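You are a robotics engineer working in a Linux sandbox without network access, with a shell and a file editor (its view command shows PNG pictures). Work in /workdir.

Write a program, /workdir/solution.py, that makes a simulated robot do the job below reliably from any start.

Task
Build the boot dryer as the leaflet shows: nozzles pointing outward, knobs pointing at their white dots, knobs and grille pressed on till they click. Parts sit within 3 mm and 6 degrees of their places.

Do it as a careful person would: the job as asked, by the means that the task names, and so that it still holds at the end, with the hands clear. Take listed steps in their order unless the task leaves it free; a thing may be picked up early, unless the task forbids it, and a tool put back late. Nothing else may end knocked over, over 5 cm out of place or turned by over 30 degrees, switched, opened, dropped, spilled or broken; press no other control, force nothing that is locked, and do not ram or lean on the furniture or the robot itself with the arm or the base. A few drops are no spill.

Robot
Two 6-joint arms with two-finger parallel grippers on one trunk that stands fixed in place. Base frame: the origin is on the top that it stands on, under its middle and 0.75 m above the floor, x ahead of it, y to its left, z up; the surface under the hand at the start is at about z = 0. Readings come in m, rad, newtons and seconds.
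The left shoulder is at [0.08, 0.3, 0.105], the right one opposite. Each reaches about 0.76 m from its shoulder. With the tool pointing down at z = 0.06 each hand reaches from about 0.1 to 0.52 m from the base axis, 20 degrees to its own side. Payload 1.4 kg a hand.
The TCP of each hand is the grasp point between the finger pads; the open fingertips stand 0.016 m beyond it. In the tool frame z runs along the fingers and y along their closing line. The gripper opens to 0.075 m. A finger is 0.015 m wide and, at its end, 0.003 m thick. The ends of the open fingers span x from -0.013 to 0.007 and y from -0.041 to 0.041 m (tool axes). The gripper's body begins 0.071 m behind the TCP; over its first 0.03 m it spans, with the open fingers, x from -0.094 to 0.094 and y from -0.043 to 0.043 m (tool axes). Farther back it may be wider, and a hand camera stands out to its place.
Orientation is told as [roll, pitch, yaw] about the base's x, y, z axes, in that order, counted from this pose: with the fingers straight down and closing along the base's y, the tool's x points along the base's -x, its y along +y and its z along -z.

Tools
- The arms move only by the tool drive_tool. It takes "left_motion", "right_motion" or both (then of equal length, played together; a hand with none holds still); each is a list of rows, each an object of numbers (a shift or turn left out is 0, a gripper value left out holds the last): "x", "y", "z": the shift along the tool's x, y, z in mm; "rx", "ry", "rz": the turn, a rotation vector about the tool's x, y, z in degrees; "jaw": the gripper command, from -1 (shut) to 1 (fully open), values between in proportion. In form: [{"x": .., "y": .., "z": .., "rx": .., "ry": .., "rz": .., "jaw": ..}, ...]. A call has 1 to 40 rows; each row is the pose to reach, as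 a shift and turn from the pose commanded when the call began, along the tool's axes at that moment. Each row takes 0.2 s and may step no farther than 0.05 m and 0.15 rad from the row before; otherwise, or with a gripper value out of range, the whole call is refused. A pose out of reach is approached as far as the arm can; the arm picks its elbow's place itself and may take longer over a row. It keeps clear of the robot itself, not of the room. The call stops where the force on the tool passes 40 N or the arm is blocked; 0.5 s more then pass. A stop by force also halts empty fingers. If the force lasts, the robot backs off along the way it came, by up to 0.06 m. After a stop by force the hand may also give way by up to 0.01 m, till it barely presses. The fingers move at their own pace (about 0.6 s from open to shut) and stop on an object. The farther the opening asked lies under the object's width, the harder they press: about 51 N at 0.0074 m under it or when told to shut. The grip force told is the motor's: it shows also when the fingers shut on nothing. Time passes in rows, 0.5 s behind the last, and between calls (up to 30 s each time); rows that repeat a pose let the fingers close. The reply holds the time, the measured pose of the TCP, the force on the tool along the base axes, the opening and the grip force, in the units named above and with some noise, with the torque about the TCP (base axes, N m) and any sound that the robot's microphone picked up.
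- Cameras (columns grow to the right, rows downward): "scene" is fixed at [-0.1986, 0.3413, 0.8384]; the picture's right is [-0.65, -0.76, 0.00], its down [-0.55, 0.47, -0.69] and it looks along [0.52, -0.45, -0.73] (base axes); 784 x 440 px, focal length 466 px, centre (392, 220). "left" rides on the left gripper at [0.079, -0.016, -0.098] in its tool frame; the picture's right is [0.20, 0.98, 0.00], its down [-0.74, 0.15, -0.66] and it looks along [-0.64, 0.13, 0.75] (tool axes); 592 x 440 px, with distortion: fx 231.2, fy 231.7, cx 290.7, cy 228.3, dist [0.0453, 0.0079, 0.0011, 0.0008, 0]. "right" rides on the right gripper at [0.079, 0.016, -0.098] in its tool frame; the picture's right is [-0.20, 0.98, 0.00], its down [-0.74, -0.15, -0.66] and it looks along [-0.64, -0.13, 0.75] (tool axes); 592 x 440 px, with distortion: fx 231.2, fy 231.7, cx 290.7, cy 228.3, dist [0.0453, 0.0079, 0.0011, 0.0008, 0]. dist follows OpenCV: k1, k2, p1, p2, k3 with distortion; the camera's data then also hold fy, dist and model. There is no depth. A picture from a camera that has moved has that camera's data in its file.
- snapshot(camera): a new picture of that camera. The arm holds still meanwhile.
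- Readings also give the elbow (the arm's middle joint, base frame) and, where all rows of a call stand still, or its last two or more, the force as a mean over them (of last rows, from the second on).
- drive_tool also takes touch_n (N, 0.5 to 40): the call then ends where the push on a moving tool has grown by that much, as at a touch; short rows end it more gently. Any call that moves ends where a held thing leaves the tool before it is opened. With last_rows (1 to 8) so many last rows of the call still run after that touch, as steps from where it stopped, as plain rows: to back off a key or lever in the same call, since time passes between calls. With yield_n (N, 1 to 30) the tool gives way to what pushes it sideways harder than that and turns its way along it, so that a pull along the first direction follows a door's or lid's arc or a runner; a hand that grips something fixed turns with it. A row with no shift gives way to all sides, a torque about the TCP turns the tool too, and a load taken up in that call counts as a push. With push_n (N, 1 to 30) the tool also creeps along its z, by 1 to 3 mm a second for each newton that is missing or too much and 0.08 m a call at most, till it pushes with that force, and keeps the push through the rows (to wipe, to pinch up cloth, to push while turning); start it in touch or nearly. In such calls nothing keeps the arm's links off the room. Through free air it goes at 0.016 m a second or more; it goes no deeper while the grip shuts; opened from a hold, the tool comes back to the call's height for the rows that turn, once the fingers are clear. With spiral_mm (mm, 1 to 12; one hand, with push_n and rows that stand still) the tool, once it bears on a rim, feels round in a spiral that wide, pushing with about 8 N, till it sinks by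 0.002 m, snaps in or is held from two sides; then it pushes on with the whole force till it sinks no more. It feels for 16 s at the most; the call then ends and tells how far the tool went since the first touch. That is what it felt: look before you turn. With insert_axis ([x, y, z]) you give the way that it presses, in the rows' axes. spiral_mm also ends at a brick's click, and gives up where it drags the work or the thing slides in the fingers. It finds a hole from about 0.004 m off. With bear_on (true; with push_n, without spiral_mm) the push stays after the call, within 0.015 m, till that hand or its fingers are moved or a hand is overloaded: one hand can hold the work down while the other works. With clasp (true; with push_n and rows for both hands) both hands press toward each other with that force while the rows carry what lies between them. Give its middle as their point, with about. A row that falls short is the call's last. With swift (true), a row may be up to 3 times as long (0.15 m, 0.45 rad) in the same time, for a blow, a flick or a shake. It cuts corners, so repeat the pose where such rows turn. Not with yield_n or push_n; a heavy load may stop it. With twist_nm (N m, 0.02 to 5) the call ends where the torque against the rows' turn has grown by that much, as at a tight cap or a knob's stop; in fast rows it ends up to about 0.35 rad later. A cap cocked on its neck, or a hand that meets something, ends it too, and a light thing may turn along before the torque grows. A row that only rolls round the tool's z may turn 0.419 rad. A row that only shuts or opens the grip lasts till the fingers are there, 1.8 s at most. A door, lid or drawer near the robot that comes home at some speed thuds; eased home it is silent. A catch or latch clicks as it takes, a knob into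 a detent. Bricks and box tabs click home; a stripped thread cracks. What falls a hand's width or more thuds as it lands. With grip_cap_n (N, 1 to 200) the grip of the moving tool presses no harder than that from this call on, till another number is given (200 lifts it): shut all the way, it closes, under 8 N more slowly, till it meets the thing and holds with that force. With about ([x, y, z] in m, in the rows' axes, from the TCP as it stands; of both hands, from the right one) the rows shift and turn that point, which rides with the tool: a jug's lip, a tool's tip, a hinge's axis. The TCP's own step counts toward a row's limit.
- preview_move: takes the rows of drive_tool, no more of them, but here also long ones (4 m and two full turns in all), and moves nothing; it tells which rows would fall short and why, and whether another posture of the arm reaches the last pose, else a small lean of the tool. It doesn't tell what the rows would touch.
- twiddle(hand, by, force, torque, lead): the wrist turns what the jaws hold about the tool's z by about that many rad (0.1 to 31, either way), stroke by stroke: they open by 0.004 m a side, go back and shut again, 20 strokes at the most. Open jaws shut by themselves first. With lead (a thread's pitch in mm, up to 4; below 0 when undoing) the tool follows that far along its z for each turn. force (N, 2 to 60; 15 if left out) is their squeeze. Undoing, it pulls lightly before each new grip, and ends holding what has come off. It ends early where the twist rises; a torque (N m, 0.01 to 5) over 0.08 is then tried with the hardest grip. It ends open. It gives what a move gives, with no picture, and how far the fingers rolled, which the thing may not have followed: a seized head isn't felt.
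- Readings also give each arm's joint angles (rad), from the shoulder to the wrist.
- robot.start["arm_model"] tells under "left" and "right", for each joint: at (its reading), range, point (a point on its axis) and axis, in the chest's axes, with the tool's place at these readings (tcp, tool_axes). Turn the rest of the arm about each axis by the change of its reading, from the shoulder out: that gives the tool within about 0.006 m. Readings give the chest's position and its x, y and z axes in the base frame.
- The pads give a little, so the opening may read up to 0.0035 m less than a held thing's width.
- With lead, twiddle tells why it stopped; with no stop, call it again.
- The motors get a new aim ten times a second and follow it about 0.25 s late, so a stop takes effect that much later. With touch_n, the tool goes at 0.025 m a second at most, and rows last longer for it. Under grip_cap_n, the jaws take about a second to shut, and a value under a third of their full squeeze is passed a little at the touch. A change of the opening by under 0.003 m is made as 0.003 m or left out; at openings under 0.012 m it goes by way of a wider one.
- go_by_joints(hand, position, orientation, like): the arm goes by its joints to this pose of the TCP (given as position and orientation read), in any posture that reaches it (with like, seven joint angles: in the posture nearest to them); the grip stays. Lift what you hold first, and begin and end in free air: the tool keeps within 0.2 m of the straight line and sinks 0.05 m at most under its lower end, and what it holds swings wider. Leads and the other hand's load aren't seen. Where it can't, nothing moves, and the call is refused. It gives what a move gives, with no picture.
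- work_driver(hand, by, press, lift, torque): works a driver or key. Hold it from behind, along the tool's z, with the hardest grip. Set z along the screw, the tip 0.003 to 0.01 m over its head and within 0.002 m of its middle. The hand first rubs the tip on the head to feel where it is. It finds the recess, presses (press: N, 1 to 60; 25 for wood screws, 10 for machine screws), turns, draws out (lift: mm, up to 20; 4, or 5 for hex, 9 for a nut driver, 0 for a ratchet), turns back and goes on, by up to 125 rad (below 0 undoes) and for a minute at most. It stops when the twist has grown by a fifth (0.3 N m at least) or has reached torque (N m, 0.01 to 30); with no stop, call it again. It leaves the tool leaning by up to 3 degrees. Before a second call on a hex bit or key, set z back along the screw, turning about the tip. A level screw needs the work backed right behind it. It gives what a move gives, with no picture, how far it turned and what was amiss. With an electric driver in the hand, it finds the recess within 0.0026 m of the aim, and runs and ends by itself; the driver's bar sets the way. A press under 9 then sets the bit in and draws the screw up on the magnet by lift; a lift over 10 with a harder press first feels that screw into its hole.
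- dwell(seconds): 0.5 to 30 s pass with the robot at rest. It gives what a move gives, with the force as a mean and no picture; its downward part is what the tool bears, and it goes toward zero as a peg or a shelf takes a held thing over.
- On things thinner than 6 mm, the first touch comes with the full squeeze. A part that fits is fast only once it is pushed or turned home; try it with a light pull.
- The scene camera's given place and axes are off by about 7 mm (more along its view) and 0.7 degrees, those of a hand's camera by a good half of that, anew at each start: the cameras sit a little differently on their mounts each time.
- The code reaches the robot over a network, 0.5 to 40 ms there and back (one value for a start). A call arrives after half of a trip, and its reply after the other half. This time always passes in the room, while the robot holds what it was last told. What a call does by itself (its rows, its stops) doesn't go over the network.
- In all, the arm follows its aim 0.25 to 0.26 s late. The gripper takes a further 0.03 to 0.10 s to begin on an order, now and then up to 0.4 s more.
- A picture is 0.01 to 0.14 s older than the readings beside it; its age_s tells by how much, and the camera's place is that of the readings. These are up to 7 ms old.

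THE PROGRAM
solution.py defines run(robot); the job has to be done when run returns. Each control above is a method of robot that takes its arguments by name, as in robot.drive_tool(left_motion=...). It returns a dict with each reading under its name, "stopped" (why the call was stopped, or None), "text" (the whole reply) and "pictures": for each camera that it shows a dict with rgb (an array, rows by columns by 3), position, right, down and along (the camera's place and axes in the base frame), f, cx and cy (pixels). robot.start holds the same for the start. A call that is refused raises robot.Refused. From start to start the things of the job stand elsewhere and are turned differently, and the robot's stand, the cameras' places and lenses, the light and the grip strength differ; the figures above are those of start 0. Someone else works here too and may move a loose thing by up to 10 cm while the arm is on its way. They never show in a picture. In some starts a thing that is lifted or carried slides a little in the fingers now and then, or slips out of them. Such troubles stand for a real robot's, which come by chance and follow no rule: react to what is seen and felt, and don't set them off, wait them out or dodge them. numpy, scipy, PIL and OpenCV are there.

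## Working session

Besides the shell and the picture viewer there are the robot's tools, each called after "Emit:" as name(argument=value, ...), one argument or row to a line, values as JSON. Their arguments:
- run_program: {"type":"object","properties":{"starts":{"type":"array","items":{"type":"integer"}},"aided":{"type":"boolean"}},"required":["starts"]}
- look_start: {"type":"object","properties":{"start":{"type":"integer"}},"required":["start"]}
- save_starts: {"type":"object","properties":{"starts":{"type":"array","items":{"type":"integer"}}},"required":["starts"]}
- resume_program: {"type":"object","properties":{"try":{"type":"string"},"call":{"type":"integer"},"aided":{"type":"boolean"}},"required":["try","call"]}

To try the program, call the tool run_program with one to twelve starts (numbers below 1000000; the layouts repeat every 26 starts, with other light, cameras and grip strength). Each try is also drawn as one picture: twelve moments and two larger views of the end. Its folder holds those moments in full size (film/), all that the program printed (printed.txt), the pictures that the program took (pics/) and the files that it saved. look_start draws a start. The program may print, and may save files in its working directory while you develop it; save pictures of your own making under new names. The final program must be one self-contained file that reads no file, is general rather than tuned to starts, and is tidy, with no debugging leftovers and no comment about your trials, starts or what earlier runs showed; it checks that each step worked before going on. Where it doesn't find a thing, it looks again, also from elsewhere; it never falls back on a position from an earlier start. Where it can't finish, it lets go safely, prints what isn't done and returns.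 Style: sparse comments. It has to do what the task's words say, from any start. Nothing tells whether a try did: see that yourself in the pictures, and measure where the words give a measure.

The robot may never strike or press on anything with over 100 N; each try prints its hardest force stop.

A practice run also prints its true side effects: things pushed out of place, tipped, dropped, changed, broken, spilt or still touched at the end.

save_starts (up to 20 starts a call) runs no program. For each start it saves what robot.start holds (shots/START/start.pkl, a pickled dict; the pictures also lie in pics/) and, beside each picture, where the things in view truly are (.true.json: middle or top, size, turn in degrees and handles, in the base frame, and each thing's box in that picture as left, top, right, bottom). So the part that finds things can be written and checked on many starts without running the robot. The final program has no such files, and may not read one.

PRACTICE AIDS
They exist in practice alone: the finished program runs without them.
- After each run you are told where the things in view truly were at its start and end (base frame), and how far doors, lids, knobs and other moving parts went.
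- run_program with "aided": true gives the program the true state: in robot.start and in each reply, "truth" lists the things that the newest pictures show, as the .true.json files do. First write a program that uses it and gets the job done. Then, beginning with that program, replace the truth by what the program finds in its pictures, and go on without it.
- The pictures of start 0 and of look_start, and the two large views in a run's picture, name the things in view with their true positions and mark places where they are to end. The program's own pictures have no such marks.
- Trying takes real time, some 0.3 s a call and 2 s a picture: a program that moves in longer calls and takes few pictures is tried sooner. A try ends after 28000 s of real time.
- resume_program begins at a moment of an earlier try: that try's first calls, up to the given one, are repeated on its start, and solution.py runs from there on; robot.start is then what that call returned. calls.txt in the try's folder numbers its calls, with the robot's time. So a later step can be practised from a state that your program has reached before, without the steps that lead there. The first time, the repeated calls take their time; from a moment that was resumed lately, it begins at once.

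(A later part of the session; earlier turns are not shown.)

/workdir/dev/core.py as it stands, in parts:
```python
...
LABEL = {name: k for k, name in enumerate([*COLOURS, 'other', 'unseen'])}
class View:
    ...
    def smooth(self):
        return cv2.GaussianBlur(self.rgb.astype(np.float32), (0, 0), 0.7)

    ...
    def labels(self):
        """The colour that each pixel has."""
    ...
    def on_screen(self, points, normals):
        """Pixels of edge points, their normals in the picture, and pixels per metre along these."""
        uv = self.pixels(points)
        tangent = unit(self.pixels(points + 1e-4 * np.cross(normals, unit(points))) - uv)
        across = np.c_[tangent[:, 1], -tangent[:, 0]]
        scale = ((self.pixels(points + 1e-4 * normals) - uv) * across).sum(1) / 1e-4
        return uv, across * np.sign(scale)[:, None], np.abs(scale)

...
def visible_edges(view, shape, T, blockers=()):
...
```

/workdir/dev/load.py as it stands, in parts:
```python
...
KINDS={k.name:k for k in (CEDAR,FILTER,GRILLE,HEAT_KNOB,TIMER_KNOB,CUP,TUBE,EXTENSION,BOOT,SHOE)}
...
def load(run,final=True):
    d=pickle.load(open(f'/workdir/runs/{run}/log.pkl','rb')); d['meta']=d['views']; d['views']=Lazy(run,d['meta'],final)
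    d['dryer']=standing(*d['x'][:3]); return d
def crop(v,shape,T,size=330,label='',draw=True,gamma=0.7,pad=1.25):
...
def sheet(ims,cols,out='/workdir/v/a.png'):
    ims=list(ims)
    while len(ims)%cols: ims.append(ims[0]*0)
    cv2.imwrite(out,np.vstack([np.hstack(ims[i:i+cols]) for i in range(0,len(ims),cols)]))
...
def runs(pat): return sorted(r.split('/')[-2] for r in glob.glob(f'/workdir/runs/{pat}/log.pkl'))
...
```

Emit:
run_program(
  starts=[1,3,5,18],
)

```text
start 1: the program ran to its end; ended at 1072 s after 657 calls; force stops 0; side effects: bd cedar is still touched; picture: runs/019_start1/film.png
truly, at the start (base frame, m): boot dryer base middle [0.334, -0.008, 0.042], turned -90.0 degrees; cedar scent block middle [0.075, -0.157, 0.023], turned -24.0 degrees; drip cup middle [0.163, 0.492, 0.007], turned -160.0 degrees; long air tube middle [0.205, 0.376, 0.048], turned 133.0 degrees; shoe nozzle middle [0.401, 0.206, 0.04], turned -50.0 degrees; drip cup middle [0.52, -0.288, 0.007], turned 162.0 degrees; long air tube middle [0.115, -0.4, 0.048], turned 87.0 degrees; shoe nozzle middle [0.333, -0.247, 0.04], turned 6.0 degrees; drip cup middle [0.026, 0.157, 0.007], turned 143.0 degrees; long air tube middle [0.53, 0.368, 0.048], turned -32.0 degrees; short extension tube middle [0.362, 0.404, 0.036], turned -73.0 degrees; boot nozzle middle [0.444, 0.342, 0.048], turned 144.0 degrees; drip cup middle [0.404, -0.522, 0.007], turned -23.0 degrees; long air tube middle [0.458, -0.37, 0.048], turned -91.0 degrees; short extension tube middle [0.38, -0.344, 0.036], turned 168.0 degrees; boot nozzle middle [0.314, -0.377, 0.048], turned -93.0 degrees
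truly, at the end (base frame, m): boot dryer base middle [0.334, -0.008, 0.042], turned -90.0 degrees; dryer air filter middle [0.262, 0.3, 0.014], turned -107.0 degrees; cedar scent block middle [0.433, -0.007, 0.073], turned 88.0 degrees; drip cup middle [0.163, 0.492, 0.007], turned -160.0 degrees; long air tube middle [0.205, 0.376, 0.048], turned 133.0 degrees; shoe nozzle middle [0.401, 0.206, 0.04], turned -50.0 degrees; drip cup middle [0.52, -0.288, 0.007], turned 162.0 degrees; long air tube middle [0.115, -0.4, 0.048], turned 87.0 degrees; shoe nozzle middle [0.333, -0.247, 0.04], turned 6.0 degrees; drip cup middle [0.026, 0.157, 0.007], turned 143.0 degrees; long air tube middle [0.53, 0.368, 0.048], turned -32.0 degrees; short extension tube middle [0.362, 0.404, 0.036], turned -73.0 degrees; boot nozzle middle [0.444, 0.342, 0.048], turned 144.0 degrees; drip cup middle [0.404, -0.522, 0.007], turned -23.0 degrees; long air tube middle [0.458, -0.37, 0.048], turned -91.0 degrees; boot nozzle middle [0.314, -0.377, 0.048], turned -93.0 degrees
"/workdir/dev/debug.py", line 17, in g
    r=f(*a,**k)
  File "/workdir/dev/core.py", line 848, in drive
    self.take(self.robot.drive_tool(**self.rows(part, gap), **options))
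              ~~~~~~~~~~~~~~~~~~~~~^^^^^^^^^^^^^^^^^^^^^^^^^^^^^^^^^^^
           ~~~~~~~~~~~~^^
Refused: row 1 steps farther than a row can; nothing moved

62 pictures 852 s wall; 19 events: 146:held cedar block #30 True [ 6.7 -0.7 -1.5  0.2  1.  -1.3] | 147:held cedar block #31 True [ 4.2  0.2 -6.9  0.8 -3.2 -0.2] | 149:held cedar block #32 True [ 2.9 -0.1 -3.1 -0.  -1.5 -0.4] | 198:held cedar block #33 True [ 3.  -2.2 -1.4 -2.9 -2.  -1.3] | 200:held cedar block #34 True [ 5.   1.   2.3  1.3 -4.4 -0.1] | 201:held cedar block #35 True [-2.1  0.7 -4.   0.8  0.4  0.2] | 246:held cedar block #36 True [ 8.   0.8  2.9 -1.2 -1.6 -0.6] | 292:held cedar block #38 True [ 7.9 -0.1  2.7 -0.1 -

start 3: the program ran to its end; ended at 304 s after 180 calls; force stops 0; side effects: bd cedar is still touched; picture: runs/019_start3/film.png
truly, at the start (base frame, m): boot dryer base middle [0.314, 0.008, 0.042], turned -87.0 degrees; cedar scent block middle [0.31, -0.208, 0.023], turned -169.0 degrees; drip cup middle [0.217, 0.286, 0.007], turned 22.0 degrees; long air tube middle [0.06, 0.101, 0.048], turned 37.0 degrees; shoe nozzle middle [0.401, 0.267, 0.04], turned 15.0 degrees; drip cup middle [0.375, -0.391, 0.007], turned 166.0 degrees; long air tube middle [0.502, -0.278, 0.048], turned -167.0 degrees; shoe nozzle middle [0.438, -0.234, 0.04], turned 94.0 degrees; drip cup middle [0.37, 0.464, 0.007], turned 115.0 degrees; long air tube middle [0.505, 0.249, 0.048], turned 57.0 degrees; short extension tube middle [0.244, 0.377, 0.036], turned -96.0 degrees; boot nozzle middle [0.365, 0.361, 0.048], turned -74.0 degrees; drip cup middle [0.091, 0.003, 0.007], turned -93.0 degrees; long air tube middle [0.268, -0.355, 0.048], turned 75.0 degrees; short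 extension tube middle [0.367, -0.493, 0.036], turned 48.0 degrees; boot nozzle middle [0.473, -0.354, 0.048], turned 69.0 degrees
truly, at the end (base frame, m): boot dryer base middle [0.314, 0.008, 0.042], turned -87.0 degrees; cedar scent block middle [0.414, 0.016, 0.073], turned 92.0 degrees; drip cup middle [0.217, 0.286, 0.007], turned 22.0 degrees; shoe nozzle middle [0.401, 0.267, 0.04], turned 15.0 degrees; long air tube middle [0.502, -0.278, 0.048], turned -167.0 degrees; shoe nozzle middle [0.438, -0.234, 0.04], turned 94.0 degrees; drip cup middle [0.37, 0.464, 0.007], turned 115.0 degrees; long air tube middle [0.505, 0.249, 0.048], turned 57.0 degrees; short extension tube middle [0.244, 0.377, 0.036], turned -96.0 degrees; boot nozzle middle [0.365, 0.361, 0.048], turned -74.0 degrees; drip cup middle [0.091, 0.003, 0.007], turned -93.0 degrees; long air tube middle [0.268, -0.355, 0.048], turned 75.0 degrees; short extension tube middle [0.367, -0.493, 0.036], turned 48.0 degrees; boot nozzle middle [0.473, -0.354, 0.048], turned 69.0 degrees; dryer intake grille middle [0.32, 0.199, 0.011], turned -90.0 degrees; dryer timer knob middle [0.038, -0.152, 0.009], turned -169.0 degrees
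"/workdir/dev/debug.py", line 17, in g
    r=f(*a,**k)
  File "/workdir/dev/core.py", line 848, in drive
    self.take(self.robot.drive_tool(**self.rows(part, gap), **options))
              ~~~~~~~~~~~~~~~~~~~~~^^^^^^^^^^^^^^^^^^^^^^^^^^^^^^^^^^^
           ~~~~~~~~~~~~^^
Refused: row 1 steps farther than a row can; nothing moved

33 pictures 241 s wall; 0 events:

start 5: the program ran to its end; ended at 216 s after 125 calls; force stops 0; side effects: bd cedar is still touched; picture: runs/019_start5/film.png
truly, at the start (base frame, m): boot dryer base middle [0.304, 0.098, 0.042], turned -95.0 degrees; cedar scent block middle [0.367, -0.396, 0.023], turned 8.0 degrees; drip cup middle [0.407, 0.32, 0.007], turned -62.0 degrees; long air tube middle [0.485, 0.294, 0.048], turned -90.0 degrees; shoe nozzle middle [0.325, 0.436, 0.04], turned -106.0 degrees; drip cup middle [0.158, -0.189, 0.007], turned -63.0 degrees; long air tube middle [0.48, 0.048, 0.048], turned 35.0 degrees; shoe nozzle middle [0.254, -0.095, 0.04], turned 6.0 degrees; drip cup middle [0.38, 0.541, 0.007], turned -3.0 degrees; long air tube middle [0.208, 0.388, 0.048], turned -136.0 degrees; short extension tube middle [0.554, 0.347, 0.036], turned -79.0 degrees; boot nozzle middle [0.491, 0.459, 0.048], turned -168.0 degrees; drip cup middle [0.446, -0.199, 0.007], turned 93.0 degrees; long air tube middle [0.48, 0.117, 0.048], turned 117.0 degrees; short extension tube middle [0.355, -0.34, 0.036], turned -70.0 degrees; boot nozzle middle [0.376, -0.275, 0.048], turned 170.0 degrees
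truly, at the end (base frame, m): boot dryer base middle [0.304, 0.098, 0.042], turned -95.0 degrees; dryer air filter middle [0.105, 0.46, 0.014], turned -174.0 degrees; cedar scent block middle [0.402, 0.088, 0.072], turned 85.0 degrees; drip cup middle [0.407, 0.32, 0.007], turned -62.0 degrees; long air tube middle [0.485, 0.294, 0.048], turned -90.0 degrees; shoe nozzle middle [0.325, 0.436, 0.04], turned -106.0 degrees; drip cup middle [0.158, -0.189, 0.007], turned -63.0 degrees; long air tube middle [0.48, 0.048, 0.048], turned 35.0 degrees; shoe nozzle middle [0.254, -0.095, 0.04], turned 6.0 degrees; drip cup middle [0.38, 0.541, 0.007], turned -3.0 degrees; long air tube middle [0.208, 0.388, 0.048], turned -136.0 degrees; short extension tube middle [0.554, 0.347, 0.036], turned -79.0 degrees; boot nozzle middle [0.491, 0.459, 0.048], turned -168.0 degrees; drip cup middle [0.446, -0.199, 0.007], turned 93.0 degrees; long air tube middle [0.48, 0.117, 0.048], turned 117.0 degrees; short extension tube middle [0.355, -0.34, 0.036], turned -70.0 degrees
 in wobble
    arm.follow(path[1:],0.006,bias=arm.bearing(foot,force))
    ~~~~~~~~~~^^^^^^^^^^^^^^^^^^^^^^^^^^^^^^^^^^^^^^^^^^^^^
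  File "/workdir/dev/core.py", line 877, in follow
    path = densify(np.r_[[self.q], path], 0.02)
  File "/workdir/dev/core.py", line 932, in densify
    pieces = [np.linspace(a, b, int(np.abs(b - a).max() / step) + 2)[1:] for a, b in zip(path, path[1:])]
                                ~~~^^^^^^^^^^^^^^^^^^^^^^^^^^^^
ValueError: cannot convert float NaN to integer

35 pictures 168 s wall; 1 events: 144:held cedar block #33 True [ 5.8 -0.4 -3.7 -0.7  0.7  1. ]

start 18: the program ran to its end; ended at 229 s after 119 calls; force stops 0; side effects: bd cedar is still touched; picture: runs/019_start18/film.png
truly, at the start (base frame, m): boot dryer base middle [0.308, 0.089, 0.042], turned -87.0 degrees; dryer air filter middle [0.428, 0.348, 0.014], turned -26.0 degrees; cedar scent block middle [0.439, -0.379, 0.023], turned -169.0 degrees; drip cup middle [0.2, 0.423, 0.007], turned -53.0 degrees; long air tube middle [0.281, 0.61, 0.048], turned -29.0 degrees; shoe nozzle middle [0.316, 0.432, 0.04], turned 71.0 degrees; drip cup middle [0.13, -0.155, 0.007], turned -63.0 degrees; long air tube middle [0.56, -0.188, 0.048], turned -125.0 degrees; shoe nozzle middle [0.455, -0.246, 0.04], turned 108.0 degrees; drip cup middle [0.153, 0.546, 0.007], turned 85.0 degrees; long air tube middle [0.556, 0.414, 0.048], turned 117.0 degrees; short extension tube middle [0.362, 0.538, 0.036], turned -32.0 degrees; boot nozzle middle [0.451, 0.483, 0.048], turned 6.0 degrees; drip cup middle [0.302, -0.302, 0.007], turned 173.0 degrees; long air tube middle [0.627, -0.271, 0.048], turned 167.0 degrees; short extension tube middle [0.482, 0.024, 0.036], turned -105.0 degrees
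truly, at the end (base frame, m): boot dryer base middle [0.308, 0.089, 0.042], turned -87.0 degrees; dryer air filter middle [0.428, 0.348, 0.014], turned -26.0 degrees; cedar scent block middle [0.404, 0.094, 0.072], turned -81.0 degrees; drip cup middle [0.2, 0.423, 0.007], turned -53.0 degrees; long air tube middle [0.281, 0.61, 0.048], turned -29.0 degrees; shoe nozzle middle [0.316, 0.432, 0.04], turned 71.0 degrees; drip cup middle [0.13, -0.155, 0.007], turned -63.0 degrees; long air tube middle [0.56, -0.188, 0.048], turned -125.0 degrees; shoe nozzle middle [0.455, -0.246, 0.04], turned 108.0 degrees; drip cup middle [0.153, 0.546, 0.007], turned 85.0 degrees; long air tube middle [0.556, 0.414, 0.048], turned 117.0 degrees; short extension tube middle [0.362, 0.538, 0.036], turned -32.0 degrees; boot nozzle middle [0.451, 0.483, 0.048], turned 6.0 degrees; long air tube middle [0.627, -0.271, 0.048], turned 167.0 degrees; short extension tube middle [0.482, 0.024, 0.036], turned -105.0 degrees; boot nozzle middle [0.365, -0.397, 0.048], turned 80.0 degrees
"/workdir/dev/debug.py", line 17, in g
    r=f(*a,**k)
  File "/workdir/dev/core.py", line 848, in drive
    self.take(self.robot.drive_tool(**self.rows(part, gap), **options))
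              ~~~~~~~~~~~~~~~~~~~~~^^^^^^^^^^^^^^^^^^^^^^^^^^^^^^^^^^^
           ~~~~~~~~~~~~^^
Refused: row 1 steps farther than a row can; nothing moved

32 pictures 179 s wall; 3 events: 132:unseen cedar block in approach #28 | 140:held cedar block #29 False [-0.  0.  0.  0.  0.  0.] | 148:held cedar block #30 True [-3.9 -1.4  0.8  0.1  5.9 -5.7]
```

```bash
cd /workdir/runs; for s in 1 3 5 18; do echo == $s; grep -v "^      \|sight\|^!!.*held\|^  [A-Za-z ]\{2\}[a-zA-Z~^ ]" 019_start$s/debug.txt | cut -c1-150 | head -0;  grep "CARRY\|TRIAL\|    held\|    measure\|grasp" 019_start$s/debug.txt | cut -c1-150 | head -44; done
```

```text
== 1
112s CARRY cedar block right place from [  74. -158.] to [97.  0.] yaw -90 tilt 24 w 14 score 72 keep 17 wall 90
    measure 27 approach cedar block [ 0.2 -0.2 -0.2  0.4 -0.3  1.3] 0.71 65
    measure 28 approach cedar block [ 0.2  0.8 -0.1 -0.   0.   0.1] 0.74 70
    grasp gap -1.0 force 55.5
    held 29 True [-1.2 -0.2 -0.3 -0.9 -0.   0.2] 0.84 43
    held 30 True [ 6.7 -0.7 -1.5  0.2  1.  -1.3] 0.61 64
    held 31 True [ 4.2  0.2 -6.9  0.8 -3.2 -0.2] 0.6 82
    held 32 True [ 2.9 -0.1 -3.1 -0.  -1.5 -0.4] 0.59 91
TRIAL cedar block - [-0.1 -0.2 -8.5 -0.2 -0.2 -0. ] [-0.1 -0.2 -8.5] [-0.1 -0.2 -8.5 -0.2 -0.2 -0. ]
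TRIAL cedar block - [  0.5   0.2 -10.2  -0.4  -0.3   0. ] [  0.5   0.2 -10.2] [  0.5   0.2 -10.2  -0.4  -0.3   0. ]
TRIAL cedar block - [ -0.1   0.1 -11.6  -0.3  -0.2  -0.1] [ -0.1   0.1 -11.6] [ -0.1   0.1 -11.6  -0.3  -0.2  -0.1]
TRIAL cedar block - [ -0.2  -0.2 -12.4  -0.7  -0.5  -0. ] [ -0.2  -0.2 -12.4] [ -0.2  -0.2 -12.4  -0.7  -0.5  -0. ]
TRIAL cedar block - [ -2.   -1.6 -13.9  -0.5  -0.3   0. ] [ -2.   -1.6 -13.9] [ -2.   -1.6 -13.9  -0.5  -0.3   0. ]
TRIAL cedar block - [ -0.6  -1.2 -10.6  -0.3  -0.3  -0.1] [ -0.6  -1.2 -10.6] [ -0.6  -1.2 -10.6  -0.3  -0.3  -0.1]
    held 33 True [ 3.  -2.2 -1.4 -2.9 -2.  -1.3] 0.39 90
    held 34 True [ 5.   1.   2.3  1.3 -4.4 -0.1] 0.56 90
    held 35 True [-2.1  0.7 -4.   0.8  0.4  0.2] 0.52 97
TRIAL cedar block - [-2.2 -0.5 -7.3  0.1 -0.2  0.2] [-2.2 -0.5 -7.3] [-2.2 -0.5 -7.3  0.1 -0.2  0.2]
TRIAL cedar block - [-0.9 -0.4 -6.4  0.2 -0.   0.1] [-0.9 -0.4 -6.4] [-0.9 -0.4 -6.4  0.2 -0.   0.1]
TRIAL cedar block - [-0.6 -1.4 -7.9 -0.  -0.1 -0.1] [-0.6 -1.4 -7.9] [-0.6 -1.4 -7.9 -0.  -0.1 -0.1]
TRIAL cedar block - [  0.7   0.5 -10.   -0.2  -0.2  -0.1] [  0.7   0.5 -10. ] [  0.7   0.5 -10.   -0.2  -0.2  -0.1]
TRIAL cedar block - [-0.7  0.9 -7.9 -0.4 -0.2 -0. ] [-0.7  0.9 -7.9] [-0.7  0.9 -7.9 -0.4 -0.2 -0. ]
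TRIAL cedar block - [ -0.8   1.  -10.3  -0.3  -0.2   0.1] [ -0.8   1.  -10.3] [ -0.8   1.  -10.3  -0.3  -0.2   0.1]
    held 36 True [ 8.   0.8  2.9 -1.2 -1.6 -0.6] 0.5 97
    held 37 True [-1.7  1.7 -1.3  2.1 -0.   0.4] 0.62 86
TRIAL cedar block - [ 0.6 -0.6 -9.3 -0.1 -0.2 -0.1] [ 0.6 -0.6 -9.3] [ 0.6 -0.6 -9.3 -0.1 -0.2 -0.1]
TRIAL cedar block - [ -1.7  -1.9 -10.   -0.4  -0.3  -0.1] [ -1.7  -1.9 -10. ] [ -1.7  -1.9 -10.   -0.4  -0.3  -0.1]
TRIAL cedar block - [ 0.1 -0.5 -8.2 -0.  -0.1 -0.1] [ 0.1 -0.5 -8.2] [ 0.1 -0.5 -8.2 -0.  -0.1 -0.1]
TRIAL cedar block - [-1.7 -1.1 -9.6 -0.3 -0.2 -0.1] [-1.7 -1.1 -9.6] [-1.7 -1.1 -9.6 -0.3 -0.2 -0.1]
TRIAL cedar block - [-0.3 -0.2 -6.9 -0.1 -0.1 -0. ] [-0.3 -0.2 -6.9] [-0.3 -0.2 -6.9 -0.1 -0.1 -0. ]
TRIAL cedar block - [ -0.1   0.2 -10.6  -0.2  -0.1  -0. ] [ -0.1   0.2 -10.6] [ -0.1   0.2 -10.6  -0.2  -0.1  -0. ]
    held 38 True [ 7.9 -0.1  2.7 -0.1 -4.3 -0. ] 0.58 100
    held 39 True [ 4.4  0.5  1.8  0.6 -2.4  0.1] 0.62 99
    held 40 True [ 0.   0.6 -0.7  0.8  0.7  0.3] 0.6 99
TRIAL cedar block - [-2.  -1.2 -9.8 -0.3 -0.2 -0.1] [-2.  -1.2 -9.8] [-2.  -1.2 -9.8 -0.3 -0.2 -0.1]
TRIAL cedar block - [ 1.5  2.  -8.4  0.2  0.1 -0.1] [ 1.5  2.  -8.4] [ 1.5  2.  -8.4  0.2  0.1 -0.1]
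TRIAL cedar block - [-1.   1.3 -7.1 -0.1 -0.1 -0. ] [-1.   1.3 -7.1] [-1.   1.3 -7.1 -0.1 -0.1 -0. ]
TRIAL cedar block - [ 0.1  1.5 -8.9 -0.  -0.1  0.1] [ 0.1  1.5 -8.9] [ 0.1  1.5 -8.9 -0.  -0.1  0.1]
TRIAL cedar block - [-0.7  0.4 -8.9 -0.2 -0.2  0. ] [-0.7  0.4 -8.9] [-0.7  0.4 -8.9 -0.2 -0.2  0. ]
TRIAL cedar block - [ 1.4  1.7 -7.9 -0.  -0.  -0. ] [ 1.4  1.7 -7.9] [ 1.4  1.7 -7.9 -0.  -0.  -0. ]
    held 41 True [ 4.3 -0.8 -4.8 -0.9 -1.8 -0.2] 0.57 100
TRIAL cedar block - [ 2.1  1.1 -7.5 -0.1 -0.  -0. ] [ 2.1  1.1 -7.5] [ 2.1  1.1 -7.5 -0.1 -0.  -0. ]
TRIAL cedar block - [-0.5 -2.1 -9.4 -0.2 -0.2 -0. ] [-0.5 -2.1 -9.4] [-0.5 -2.1 -9.4 -0.2 -0.2 -0. ]
TRIAL cedar block - [-0.3  0.  -9.5 -0.  -0.   0. ] [-0.3  0.  -9.5] [-0.3  0.  -9.5 -0.  -0.   0. ]
== 3
116s CARRY cedar block right place from [ 308. -207.] to [97.  0.] yaw -90 tilt 24 w 40 score 84 keep 17 wall 92
    measure 27 approach cedar block [-2.8 -0.5 -0.6 -0.   0.   0.8] 0.62 75
    measure 28 approach cedar block [ 0.3  0.3  1.6 -0.1  0.2 -0.4] 0.63 90
    grasp gap -0.5 force 50.0
    held 29 True [ 0.1  1.5  0.4  1.2  1.  -0.9] 0.72 60
    held 30 True [-0.1 -0.6  0.9  2.1 -0.4 -0.1] 0.76 60
TRIAL cedar block - [ 1.   0.1 -7.1 -0.  -0.1  0.2] [ 1.   0.1 -7.1] [ 1.   0.1 -7.1 -0.  -0.1  0.2]
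TRIAL cedar block - [ 0.9 -0.8 -9.7 -0.2 -0.4  0.5] [ 0.9 -0.8 -9.7] [ 0.9 -0.8 -9.7 -0.2 -0.4  0.5]
TRIAL cedar block - [-0.3 -0.6  0.5  0.2  0.2 -0. ] [ -0.2  -0.  -13.6] [ -0.2  -0.  -13.6  -0.2  -0.4   0.2]
TRIAL cedar block - [ 0.5 -0.1 -9.6 -0.6 -0.7  0.2] [ 0.5 -0.1 -9.6] [ 0.5 -0.1 -9.6 -0.6 -0.7  0.2]
TRIAL cedar block - [-0.6 -1.5  0.4  0.5  0.3  0.2] [ -0.1  -1.  -15. ] [ -0.1  -1.  -15.   -0.3  -0.4   0.2]
TRIAL cedar block - [ 0.1  0.1 -6.6  0.1  0.1 -0.1] [ 0.1  0.1 -6.6] [ 0.1  0.1 -6.6  0.1  0.1 -0.1]
    held 31 True [-0.5 -0.3  1.2  0.8 -0.1  0.9] 0.79 60
TRIAL cedar block - [ 0.2  0.3 -5.3  0.3  0.1  0.3] [ 0.2  0.3 -5.3] [ 0.2  0.3 -5.3  0.3  0.1  0.3]
TRIAL cedar block press [-3.8 -1.7  2.4 -0.1  0.1  0.2] [-3.9 -1.4  2.4] [-4.4  0.4  2.2  0.1  0.7  0.3]
TRIAL cedar block - [ 0.2 -0.3 -8.4 -0.1 -0.3  0.6] [ 0.2 -0.3 -8.4] [ 0.2 -0.3 -8.4 -0.1 -0.3  0.6]
TRIAL cedar block wob3 [ 2.2  2.8  2.7  1.1  1.  -0. ] [1.6 3.1 2.6] [0.8 4.7 2.7 0.4 1.3 0. ]
TRIAL cedar block wob5 [-2.3 -0.5  1.9 -0.   0.2 -0. ] [-3.  -0.3  2.3] [ -3.4   0.4 -19.   -1.8  -0.8   0.5]
TRIAL cedar block - [-1.8  0.  -8.7 -0.4 -0.1  0.1] [-1.8  0.  -8.7] [-1.8  0.  -8.7 -0.4 -0.1  0.1]
    held 32 True [-0.1  2.6 -0.4  2.2  0.1  0. ] 0.76 67
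== 5
120s CARRY cedar block right place from [ 367. -393.] to [97.  0.] yaw 90 tilt 30 w 14 score 65 keep 17 wall 96
    measure 31 approach cedar block [  0.6  -3.    0.8  -0.1  -0.3 -10.5] 0.66 100
    measure 31 review boot nozzle [-1.4 -1.2 -0.6 -0.2 -0.2 -1.4] 0.84 69
    measure 31 review extension [-0.  -0.5  0.7 -0.1  0.   0. ] 0.75 122
    measure 32 approach cedar block [-3.   0.7  2.7  0.2 -0.1 -4.3] 0.48 100
    grasp gap -1.0 force 55.7
    held 33 True [ 5.8 -0.4 -3.7 -0.7  0.7  1. ] 0.63 42
    held 34 True [-2.3  0.6  0.5 -0.1 -0.6 -0.4] 0.75 43
TRIAL cedar block - [ 0.3  1.6 -9.3  0.  -0.2  0.2] [ 0.3  1.6 -9.3] [ 0.3  1.6 -9.3  0.  -0.2  0.2]
TRIAL cedar block press [-0.4  0.8 -1.3 -0.1 -0.3  0.1] [ 0.4 -0.3 -2. ] [ 0.8  0.  -2.6 -0.6  0.   0. ]
TRIAL cedar block wob3 [-0.6  1.4 -1.8 -0.3 -0.5  0.2] [ 0.5  0.6 -2. ] [-0.1 -0.4 -2.3 -0.2  0.2  0. ]
== 18
114s CARRY cedar block right place from [ 438. -379.] to [97.  0.] yaw 90 tilt 36 w 14 score 63 keep 17 wall 93
    measure 27 approach cedar block [ 2.5 -0.5 -2.4  0.2  0.1  1.5] 0.57 20
    measure 27 review shoe nozzle [-0.4  1.2 -0.8  0.2 -0.5  0.5] 0.83 84
    measure 28 approach cedar block NONE 0.0 0
    grasp gap -0.8 force 56.1
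    held 29 False [-0.  0.  0.  0.  0.  0.] 0.09 45
    held 30 True [-3.9 -1.4  0.8  0.1  5.9 -5.7] 0.66 53
    held 31 True [ 2.7 -0.3  0.3 -0.1 -1.8  0.2] 0.73 55
TRIAL cedar block press [ 0.5  0.6 -1.1 -0.4 -0.2  0. ] [ 0.3  0.5 -1.1] [-0.6  0.1 -1.1 -0.2 -0.1 -0.3]
TRIAL cedar block wob3 [ 0.5  0.7 -2.5  0.2 -0.2 -0.6] [ 0.8  1.1 -1.9] [ 0.8  1.5 -2.1  0.3 -0.5 -0.1]
TRIAL cedar block wob5 [-0.4  1.  -1.1 -0.  -0.8 -0.3] [-0.2  1.  -1. ] [ 0.6  1.5 -2.2  0.1 -0.4 -0.1]
```

```bash
cd /workdir/dev; python3 - <<'EOF'
from load import *
ims=[]
for run,ns in (('019_start1',(29,30,31,32)),('019_start18',(27,28,29,30)),('019_start5',(32,33)),('019_start3',(29,31))):
    d=load(run,False)
    for n in ns:
        v=d['views'][n]; name,T,who,sh=[x for x in v.notes if x[0]!='dryer' and x[2]!='review'][0]
        ims.append(crop(v,KINDS[name].shape,T,330,f'{run[4:]} {n} {who} {sh:.2f}',gamma=0.6,pad=1.7))
sheet(ims,4)
EOF
```

```text
(no output)
```

View /workdir/v/a.png

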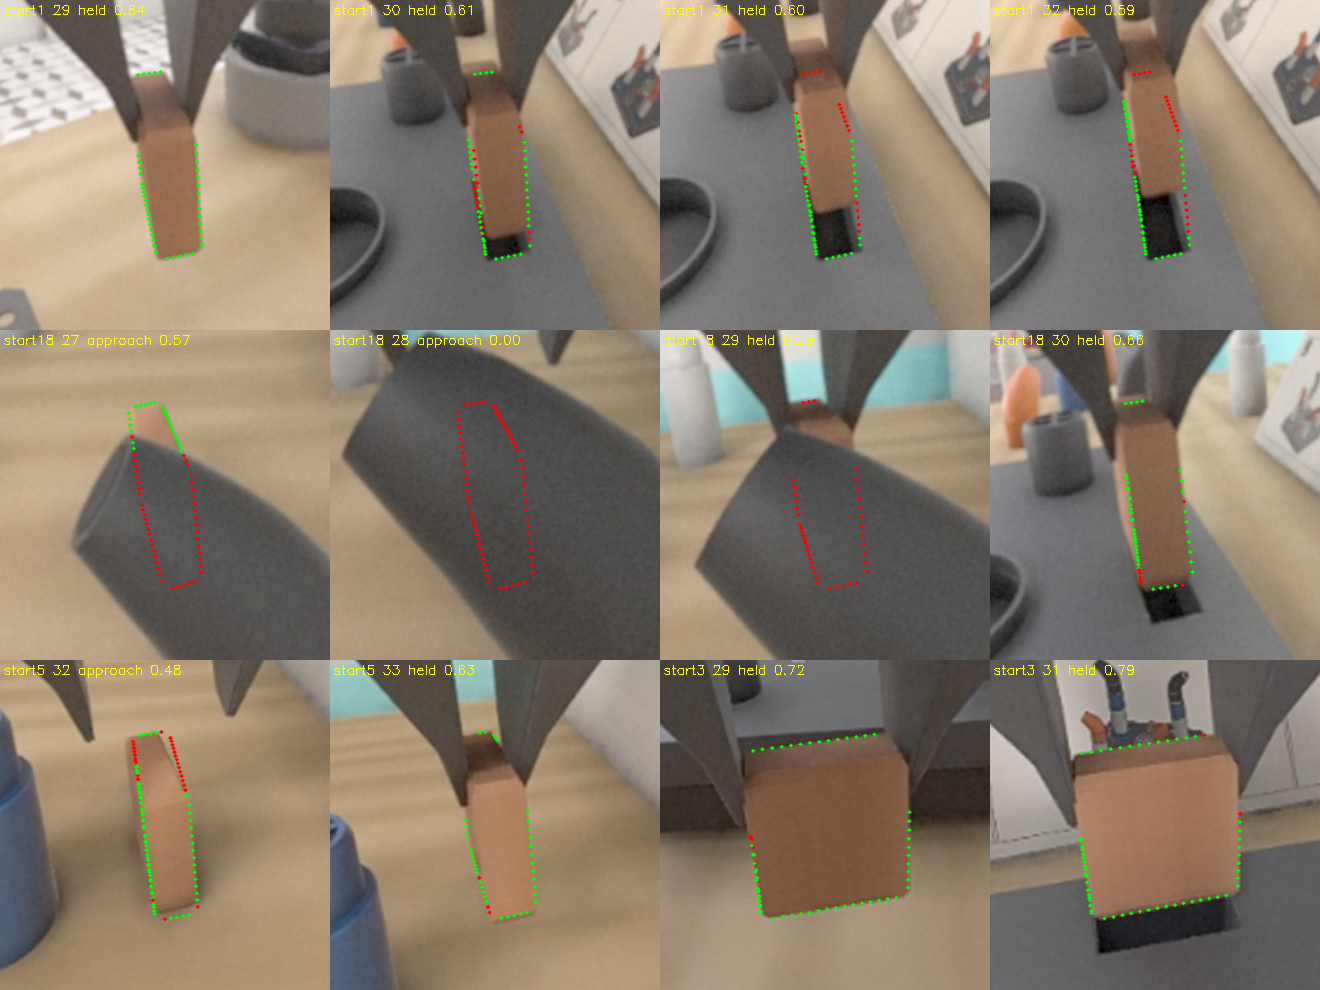

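```bash
cd /workdir/dev; cat > t34.py <<'EOF'
from load import *
import collections
out=collections.defaultdict(list)
for run in runs('016*')+runs('019*'):
    d=load(run,False)
    for n,e in enumerate(d['meta']):
        notes=[x for x in e['notes'] if x[0]!='dryer' and x[3]>0.5 and x[2]!='review']
        if not notes: continue
        v=d['views'][n]
        red,green,blue=np.moveaxis(np.log(v.smooth()+6),2,0); tone=np.array([red-green,blue-green,green]); wood=(np.abs(tone[0]-0.25)<0.15)&(np.abs(tone[1]+0.45)<0.25)
        for name,T,who,sh in notes:
            k=KINDS[name]; p,nm,sign,idx=visible_edges(v,k.shape,T); uv,ac,sc=v.on_screen(p,nm)
            sil=np.r_[k.shape.lines[5]>0,np.ones(999,bool)][idx]
            if sil.sum()<8: continue
            u=np.rint(uv-2.5*ac)[sil].astype(int).clip(0,[591,439]); lab=v.labels[u[:,1],u[:,0]]
            out[name].append((run,n,who,np.bincount(lab,minlength=10)/len(lab),tone[:,u[:,1],u[:,0]].T,np.median(tone[:,wood],1),wood.mean(),e['camera']))
pickle.dump(dict(out),open('/tmp/gate.pkl','wb'))
for name,L in out.items():
    f=np.array([x[3] for x in L]); own=f[:,LABEL[KINDS[name].colour]]
    print(name,len(L),'own pct 2,10,50',np.percentile(own*100,[2,10,50]),{k:round(100*f[:,i].mean()) for k,i in LABEL.items() if f[:,i].mean()>0.01})
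EOF
python3 t34.py
```

```text
cedar block 132 own pct 2,10,50 [37.1 58.9 95.6] {'wood': 1, 'black': 4, 'white': 1, 'brown': 89, 'other': 3}
filter 34 own pct 2,10,50 [0.  0.  1.2] {'wood': 2, 'black': 6, 'white': 90, 'green': 2}
grille 15 own pct 2,10,50 [63.4 67.4 97.9] {'wood': 6, 'black': 7, 'white': 87}
heat knob 18 own pct 2,10,50 [47.5 79.9 93.2] {'black': 1, 'white': 2, 'red': 89, 'other': 7}
timer knob 26 own pct 2,10,50 [61.1 74.4 95.7] {'black': 91, 'white': 5, 'other': 4}
drip cup 69 own pct 2,10,50 [ 81.6  83.3 100. ] {'black': 3, 'blue': 97}
air tube 77 own pct 2,10,50 [60.2 64.2 79.1] {'black': 17, 'white': 78, 'blue': 3}
extension 40 own pct 2,10,50 [59.5 68.3 89.6] {'black': 10, 'white': 2, 'blue': 87}
boot nozzle 70 own pct 2,10,50 [47.7 54.5 86.7] {'wood': 8, 'black': 82, 'white': 1, 'blue': 1, 'other': 7}
shoe nozzle 90 own pct 2,10,50 [46.2 48.6 66.1] {'black': 9, 'orange': 71, 'brown': 8, 'other': 10}
```

```bash
cd /workdir/dev; python3 - <<'EOF'
import json,glob
seen={}
for f in glob.glob('/workdir/shots/*/pics/*true.json'):
    for t in json.load(open(f))['things']: seen.setdefault(t['name'],t)
for k,t in seen.items(): print(k,{a:b for a,b in t.items() if a not in('name','box')})
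EOF
cat ba3.py ba4.py
```

```text
boot dryer base {'centre': [0.314, 0.008, 0.042], 'size': [0.27, 0.24, 0.084], 'yaw': -87.0, 'tilt': 0, 'foot_top_z': [0.0, 0.084]}
cedar scent block {'centre': [0.31, -0.208, 0.023], 'size': [0.04, 0.014, 0.045], 'yaw': -169.0, 'tilt': 0, 'foot_top_z': [0.0, 0.045]}
drip cup {'centre': [0.217, 0.286, 0.007], 'size': [0.06, 0.06, 0.014], 'yaw': 22.0, 'tilt': 0, 'foot_top_z': [0.0, 0.014]}
long air tube {'centre': [0.06, 0.101, 0.048], 'size': [0.038, 0.038, 0.095], 'yaw': 37.0, 'tilt': 0, 'foot_top_z': [0.0, 0.095]}
shoe nozzle {'centre': [0.401, 0.267, 0.04], 'size': [0.059, 0.038, 0.08], 'yaw': 15.0, 'tilt': 0, 'foot_top_z': [0.0, 0.08]}
short extension tube {'centre': [0.244, 0.377, 0.036], 'size': [0.038, 0.038, 0.072], 'yaw': -96.0, 'tilt': 0, 'foot_top_z': [0.0, 0.072]}
boot nozzle {'centre': [0.365, 0.361, 0.048], 'size': [0.066, 0.038, 0.095], 'yaw': -74.0, 'tilt': 0, 'foot_top_z': [0.0, 0.095]}
dryer air filter {'centre': [0.184, 0.206, 0.014], 'size': [0.048, 0.048, 0.028], 'yaw': -100.0, 'tilt': 0, 'foot_top_z': [0.0, 0.028]}
dryer intake grille {'centre': [0.319, 0.117, 0.011], 'size': [0.06, 0.06, 0.021], 'yaw': 87.0, 'tilt': 0, 'foot_top_z': [0.0, 0.021]}
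from load import *
np.set_printoptions(precision=2)
def gather(pat,name,n,whos=('approach','held','put_down','inspect'),least=0.4):
    out=[]
    for r in runs(pat):
        d=load(r,False)
        for i,e in enumerate(d['meta']):
            for nm,T,who,sh in e['notes']:
                if nm==name and who in whos and sh>least: out.append((d,i,T,who))
    rng=np.random.default_rng(0); D=[]
    for k in rng.permutation(len(out))[:n]:
        d,i,T,who=out[k]; v=d['views'][i]; v.rgb=None if 0 else v.rgb; P=v.pose@T; S=spread_of(.004,.02,.05); v.who=who
        if who in('approach','put_down') and P[2,3]<0.01: T=inv(v.pose)@standing(*P[:2,3],heading(P)); S=spread_of([.004,.004,.0007],.004,.05); v.who='table'
        D.append((v,T,S))
    return D
def ba(maker,p,data,free,its=9,sd=1.5,blockers=lambda v:()):
    p=np.array(p,float); p0=p.copy(); Ts=[T for _,T,_ in data]; free=list(free)
    for it in range(its):
        sh=maker(*p); ds=[maker(*(p+0.05*np.eye(len(p))[k])) for k in free]
        A=np.eye(len(free))/sd**2; b=(p0-p)[free]/sd**2; shares=[]; reach=(3,3,2,2,2,2,2,2,2,2)[it]
        for n,(v,T0,S) in enumerate(data):
            f=fit(sh,T0 if it<2 else Ts[n],S,[(v,np.eye(4),blockers(v))],(6,4,3,2) if it<2 else (3,2)); T=Ts[n]=f.pose; shares.append(f.share)
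            if f.share<0.3: continue
            e=Edges(v,sh,T,reach,blockers(v)); eye=inv(T)[:3,3]; P,N,_,_=sh.edges(eye); P,N=P[e.index],N[e.index]; scale=norm(e.rows[:,:3])
            Jp=np.array([((d.edges(eye)[0][e.index]-P)*N).sum(1)*scale/0.05 for d in ds]).T
            Jx=e.rows@adjoint(T); w=e.weight/(1+(e.offset/(0.5*reach))**2)**2
            Hx=Jx.T@(Jx*w[:,None])+np.linalg.inv(S); Hpx=Jp.T@(Jx*w[:,None]); K=Hpx@np.linalg.inv(Hx)
            A+=Jp.T@(Jp*w[:,None])-K@Hpx.T; b+=Jp.T@(w*e.offset)-K@(Jx.T@(w*e.offset)-np.linalg.inv(S)@to_twist(inv(T0)@T))
        if it==0: first=np.mean(shares)
        p[free]+=np.linalg.solve(A,b)
    zs=[(v.pose@fit(sh,T,spread_of(.01,.02,.05),[(v,np.eye(4),())],(3,2,2)).pose)[2,3]*1000 for (v,_,_),T in zip(data,Ts) if v.who=='table']
    print(maker.__name__,len(data),np.round(p,2).tolist(),'share',round(first,2),np.mean(shares).round(2),'sd',np.sqrt(np.diag(np.linalg.inv(A))).round(2).tolist(),'free z',np.round(np.mean(zs),2) if zs else '',np.round(np.std(zs),2) if zs else '',flush=True)
    return p,Ts
def boot(*p): return nozzle_shape(np.reshape(p[:6],(3,2)),p[6:10],*p[10:])
def dflt(f): return list(f.__defaults__)
if __name__=='__main__':
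    ims=[]
    J={'cedar block':(cedar_shape,dflt(cedar_shape),range(6)),'filter':(filter_shape,dflt(filter_shape),range(9)),'grille':(grille_shape,dflt(grille_shape),range(7)),
       'heat knob':(knob_shape,[14.4,13.6,1.5,.4,17.9,1.5,12.8,1.6,18.2],[0,1,2,3,4,5,7,8]),'timer knob':(knob_shape,dflt(knob_shape),[0,1,2,3,4,5,7,8]),
       'drip cup':(cup_shape,dflt(cup_shape),range(6)),'air tube':(tube_shape,[95]+dflt(tube_shape),range(0,9)),'extension':(tube_shape,[72]+dflt(tube_shape),range(0,9)),
       'boot nozzle':(boot,[3.2,51,12.4,64.6,41,86.6,18.6,17.7,19.9,11.3,9,32,.3,19],[0,2,3,4,5,6,7,8,9,10,13]),'shoe nozzle':(boot,[3.6,45.2,10.2,54.2,34,69.7,18.6,17.4,20,11.3,8.9,32,.3,19],[0,2,3,4,5,6,7,8,9,10,13])}
    for name,(maker,p,free) in J.items():
        if len(sys.argv)>2 and name.split()[0] not in sys.argv[2:]: continue
        D=gather(sys.argv[1],name,110,('approach','held','put_down') if name in('filter','cedar block') else ('approach','held','put_down','inspect'))
        p,Ts=ba(maker,p,D,free,sd=3 if 'nozzle' in name else 1)
        ims+=[crop(v,maker(*p),T,200) for (v,_,_),T in list(zip(D,Ts))[:7]]
    sheet(ims,7)
from ba3 import *
D=[]
for r in runs('016*'):
    d=load(r,False)
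    for i,e in enumerate(d['meta'][:45]):
        for nm,T,who,sh in e['notes']:
            if nm=='dryer' and sh>0.5 and e['camera']!='scene':
                v=d['views'][i]; v.who='sight'; v.bl=[(KINDS[n].shape,t) for n,t,_,_ in e['notes'] if n!='dryer']; D.append((v,T,spread_of(.003,.01,.01)))
import core
def maker(*p):
    core.WELL_X,core.SLOT_X=p[-2:]
    return dryer_shape(*p[:-2])
p,Ts=ba(maker,dflt(dryer_shape)+[30,97],D,[0,2,3,4,5,6,7,8,9,10,11],sd=1,blockers=lambda v:v.bl)
```

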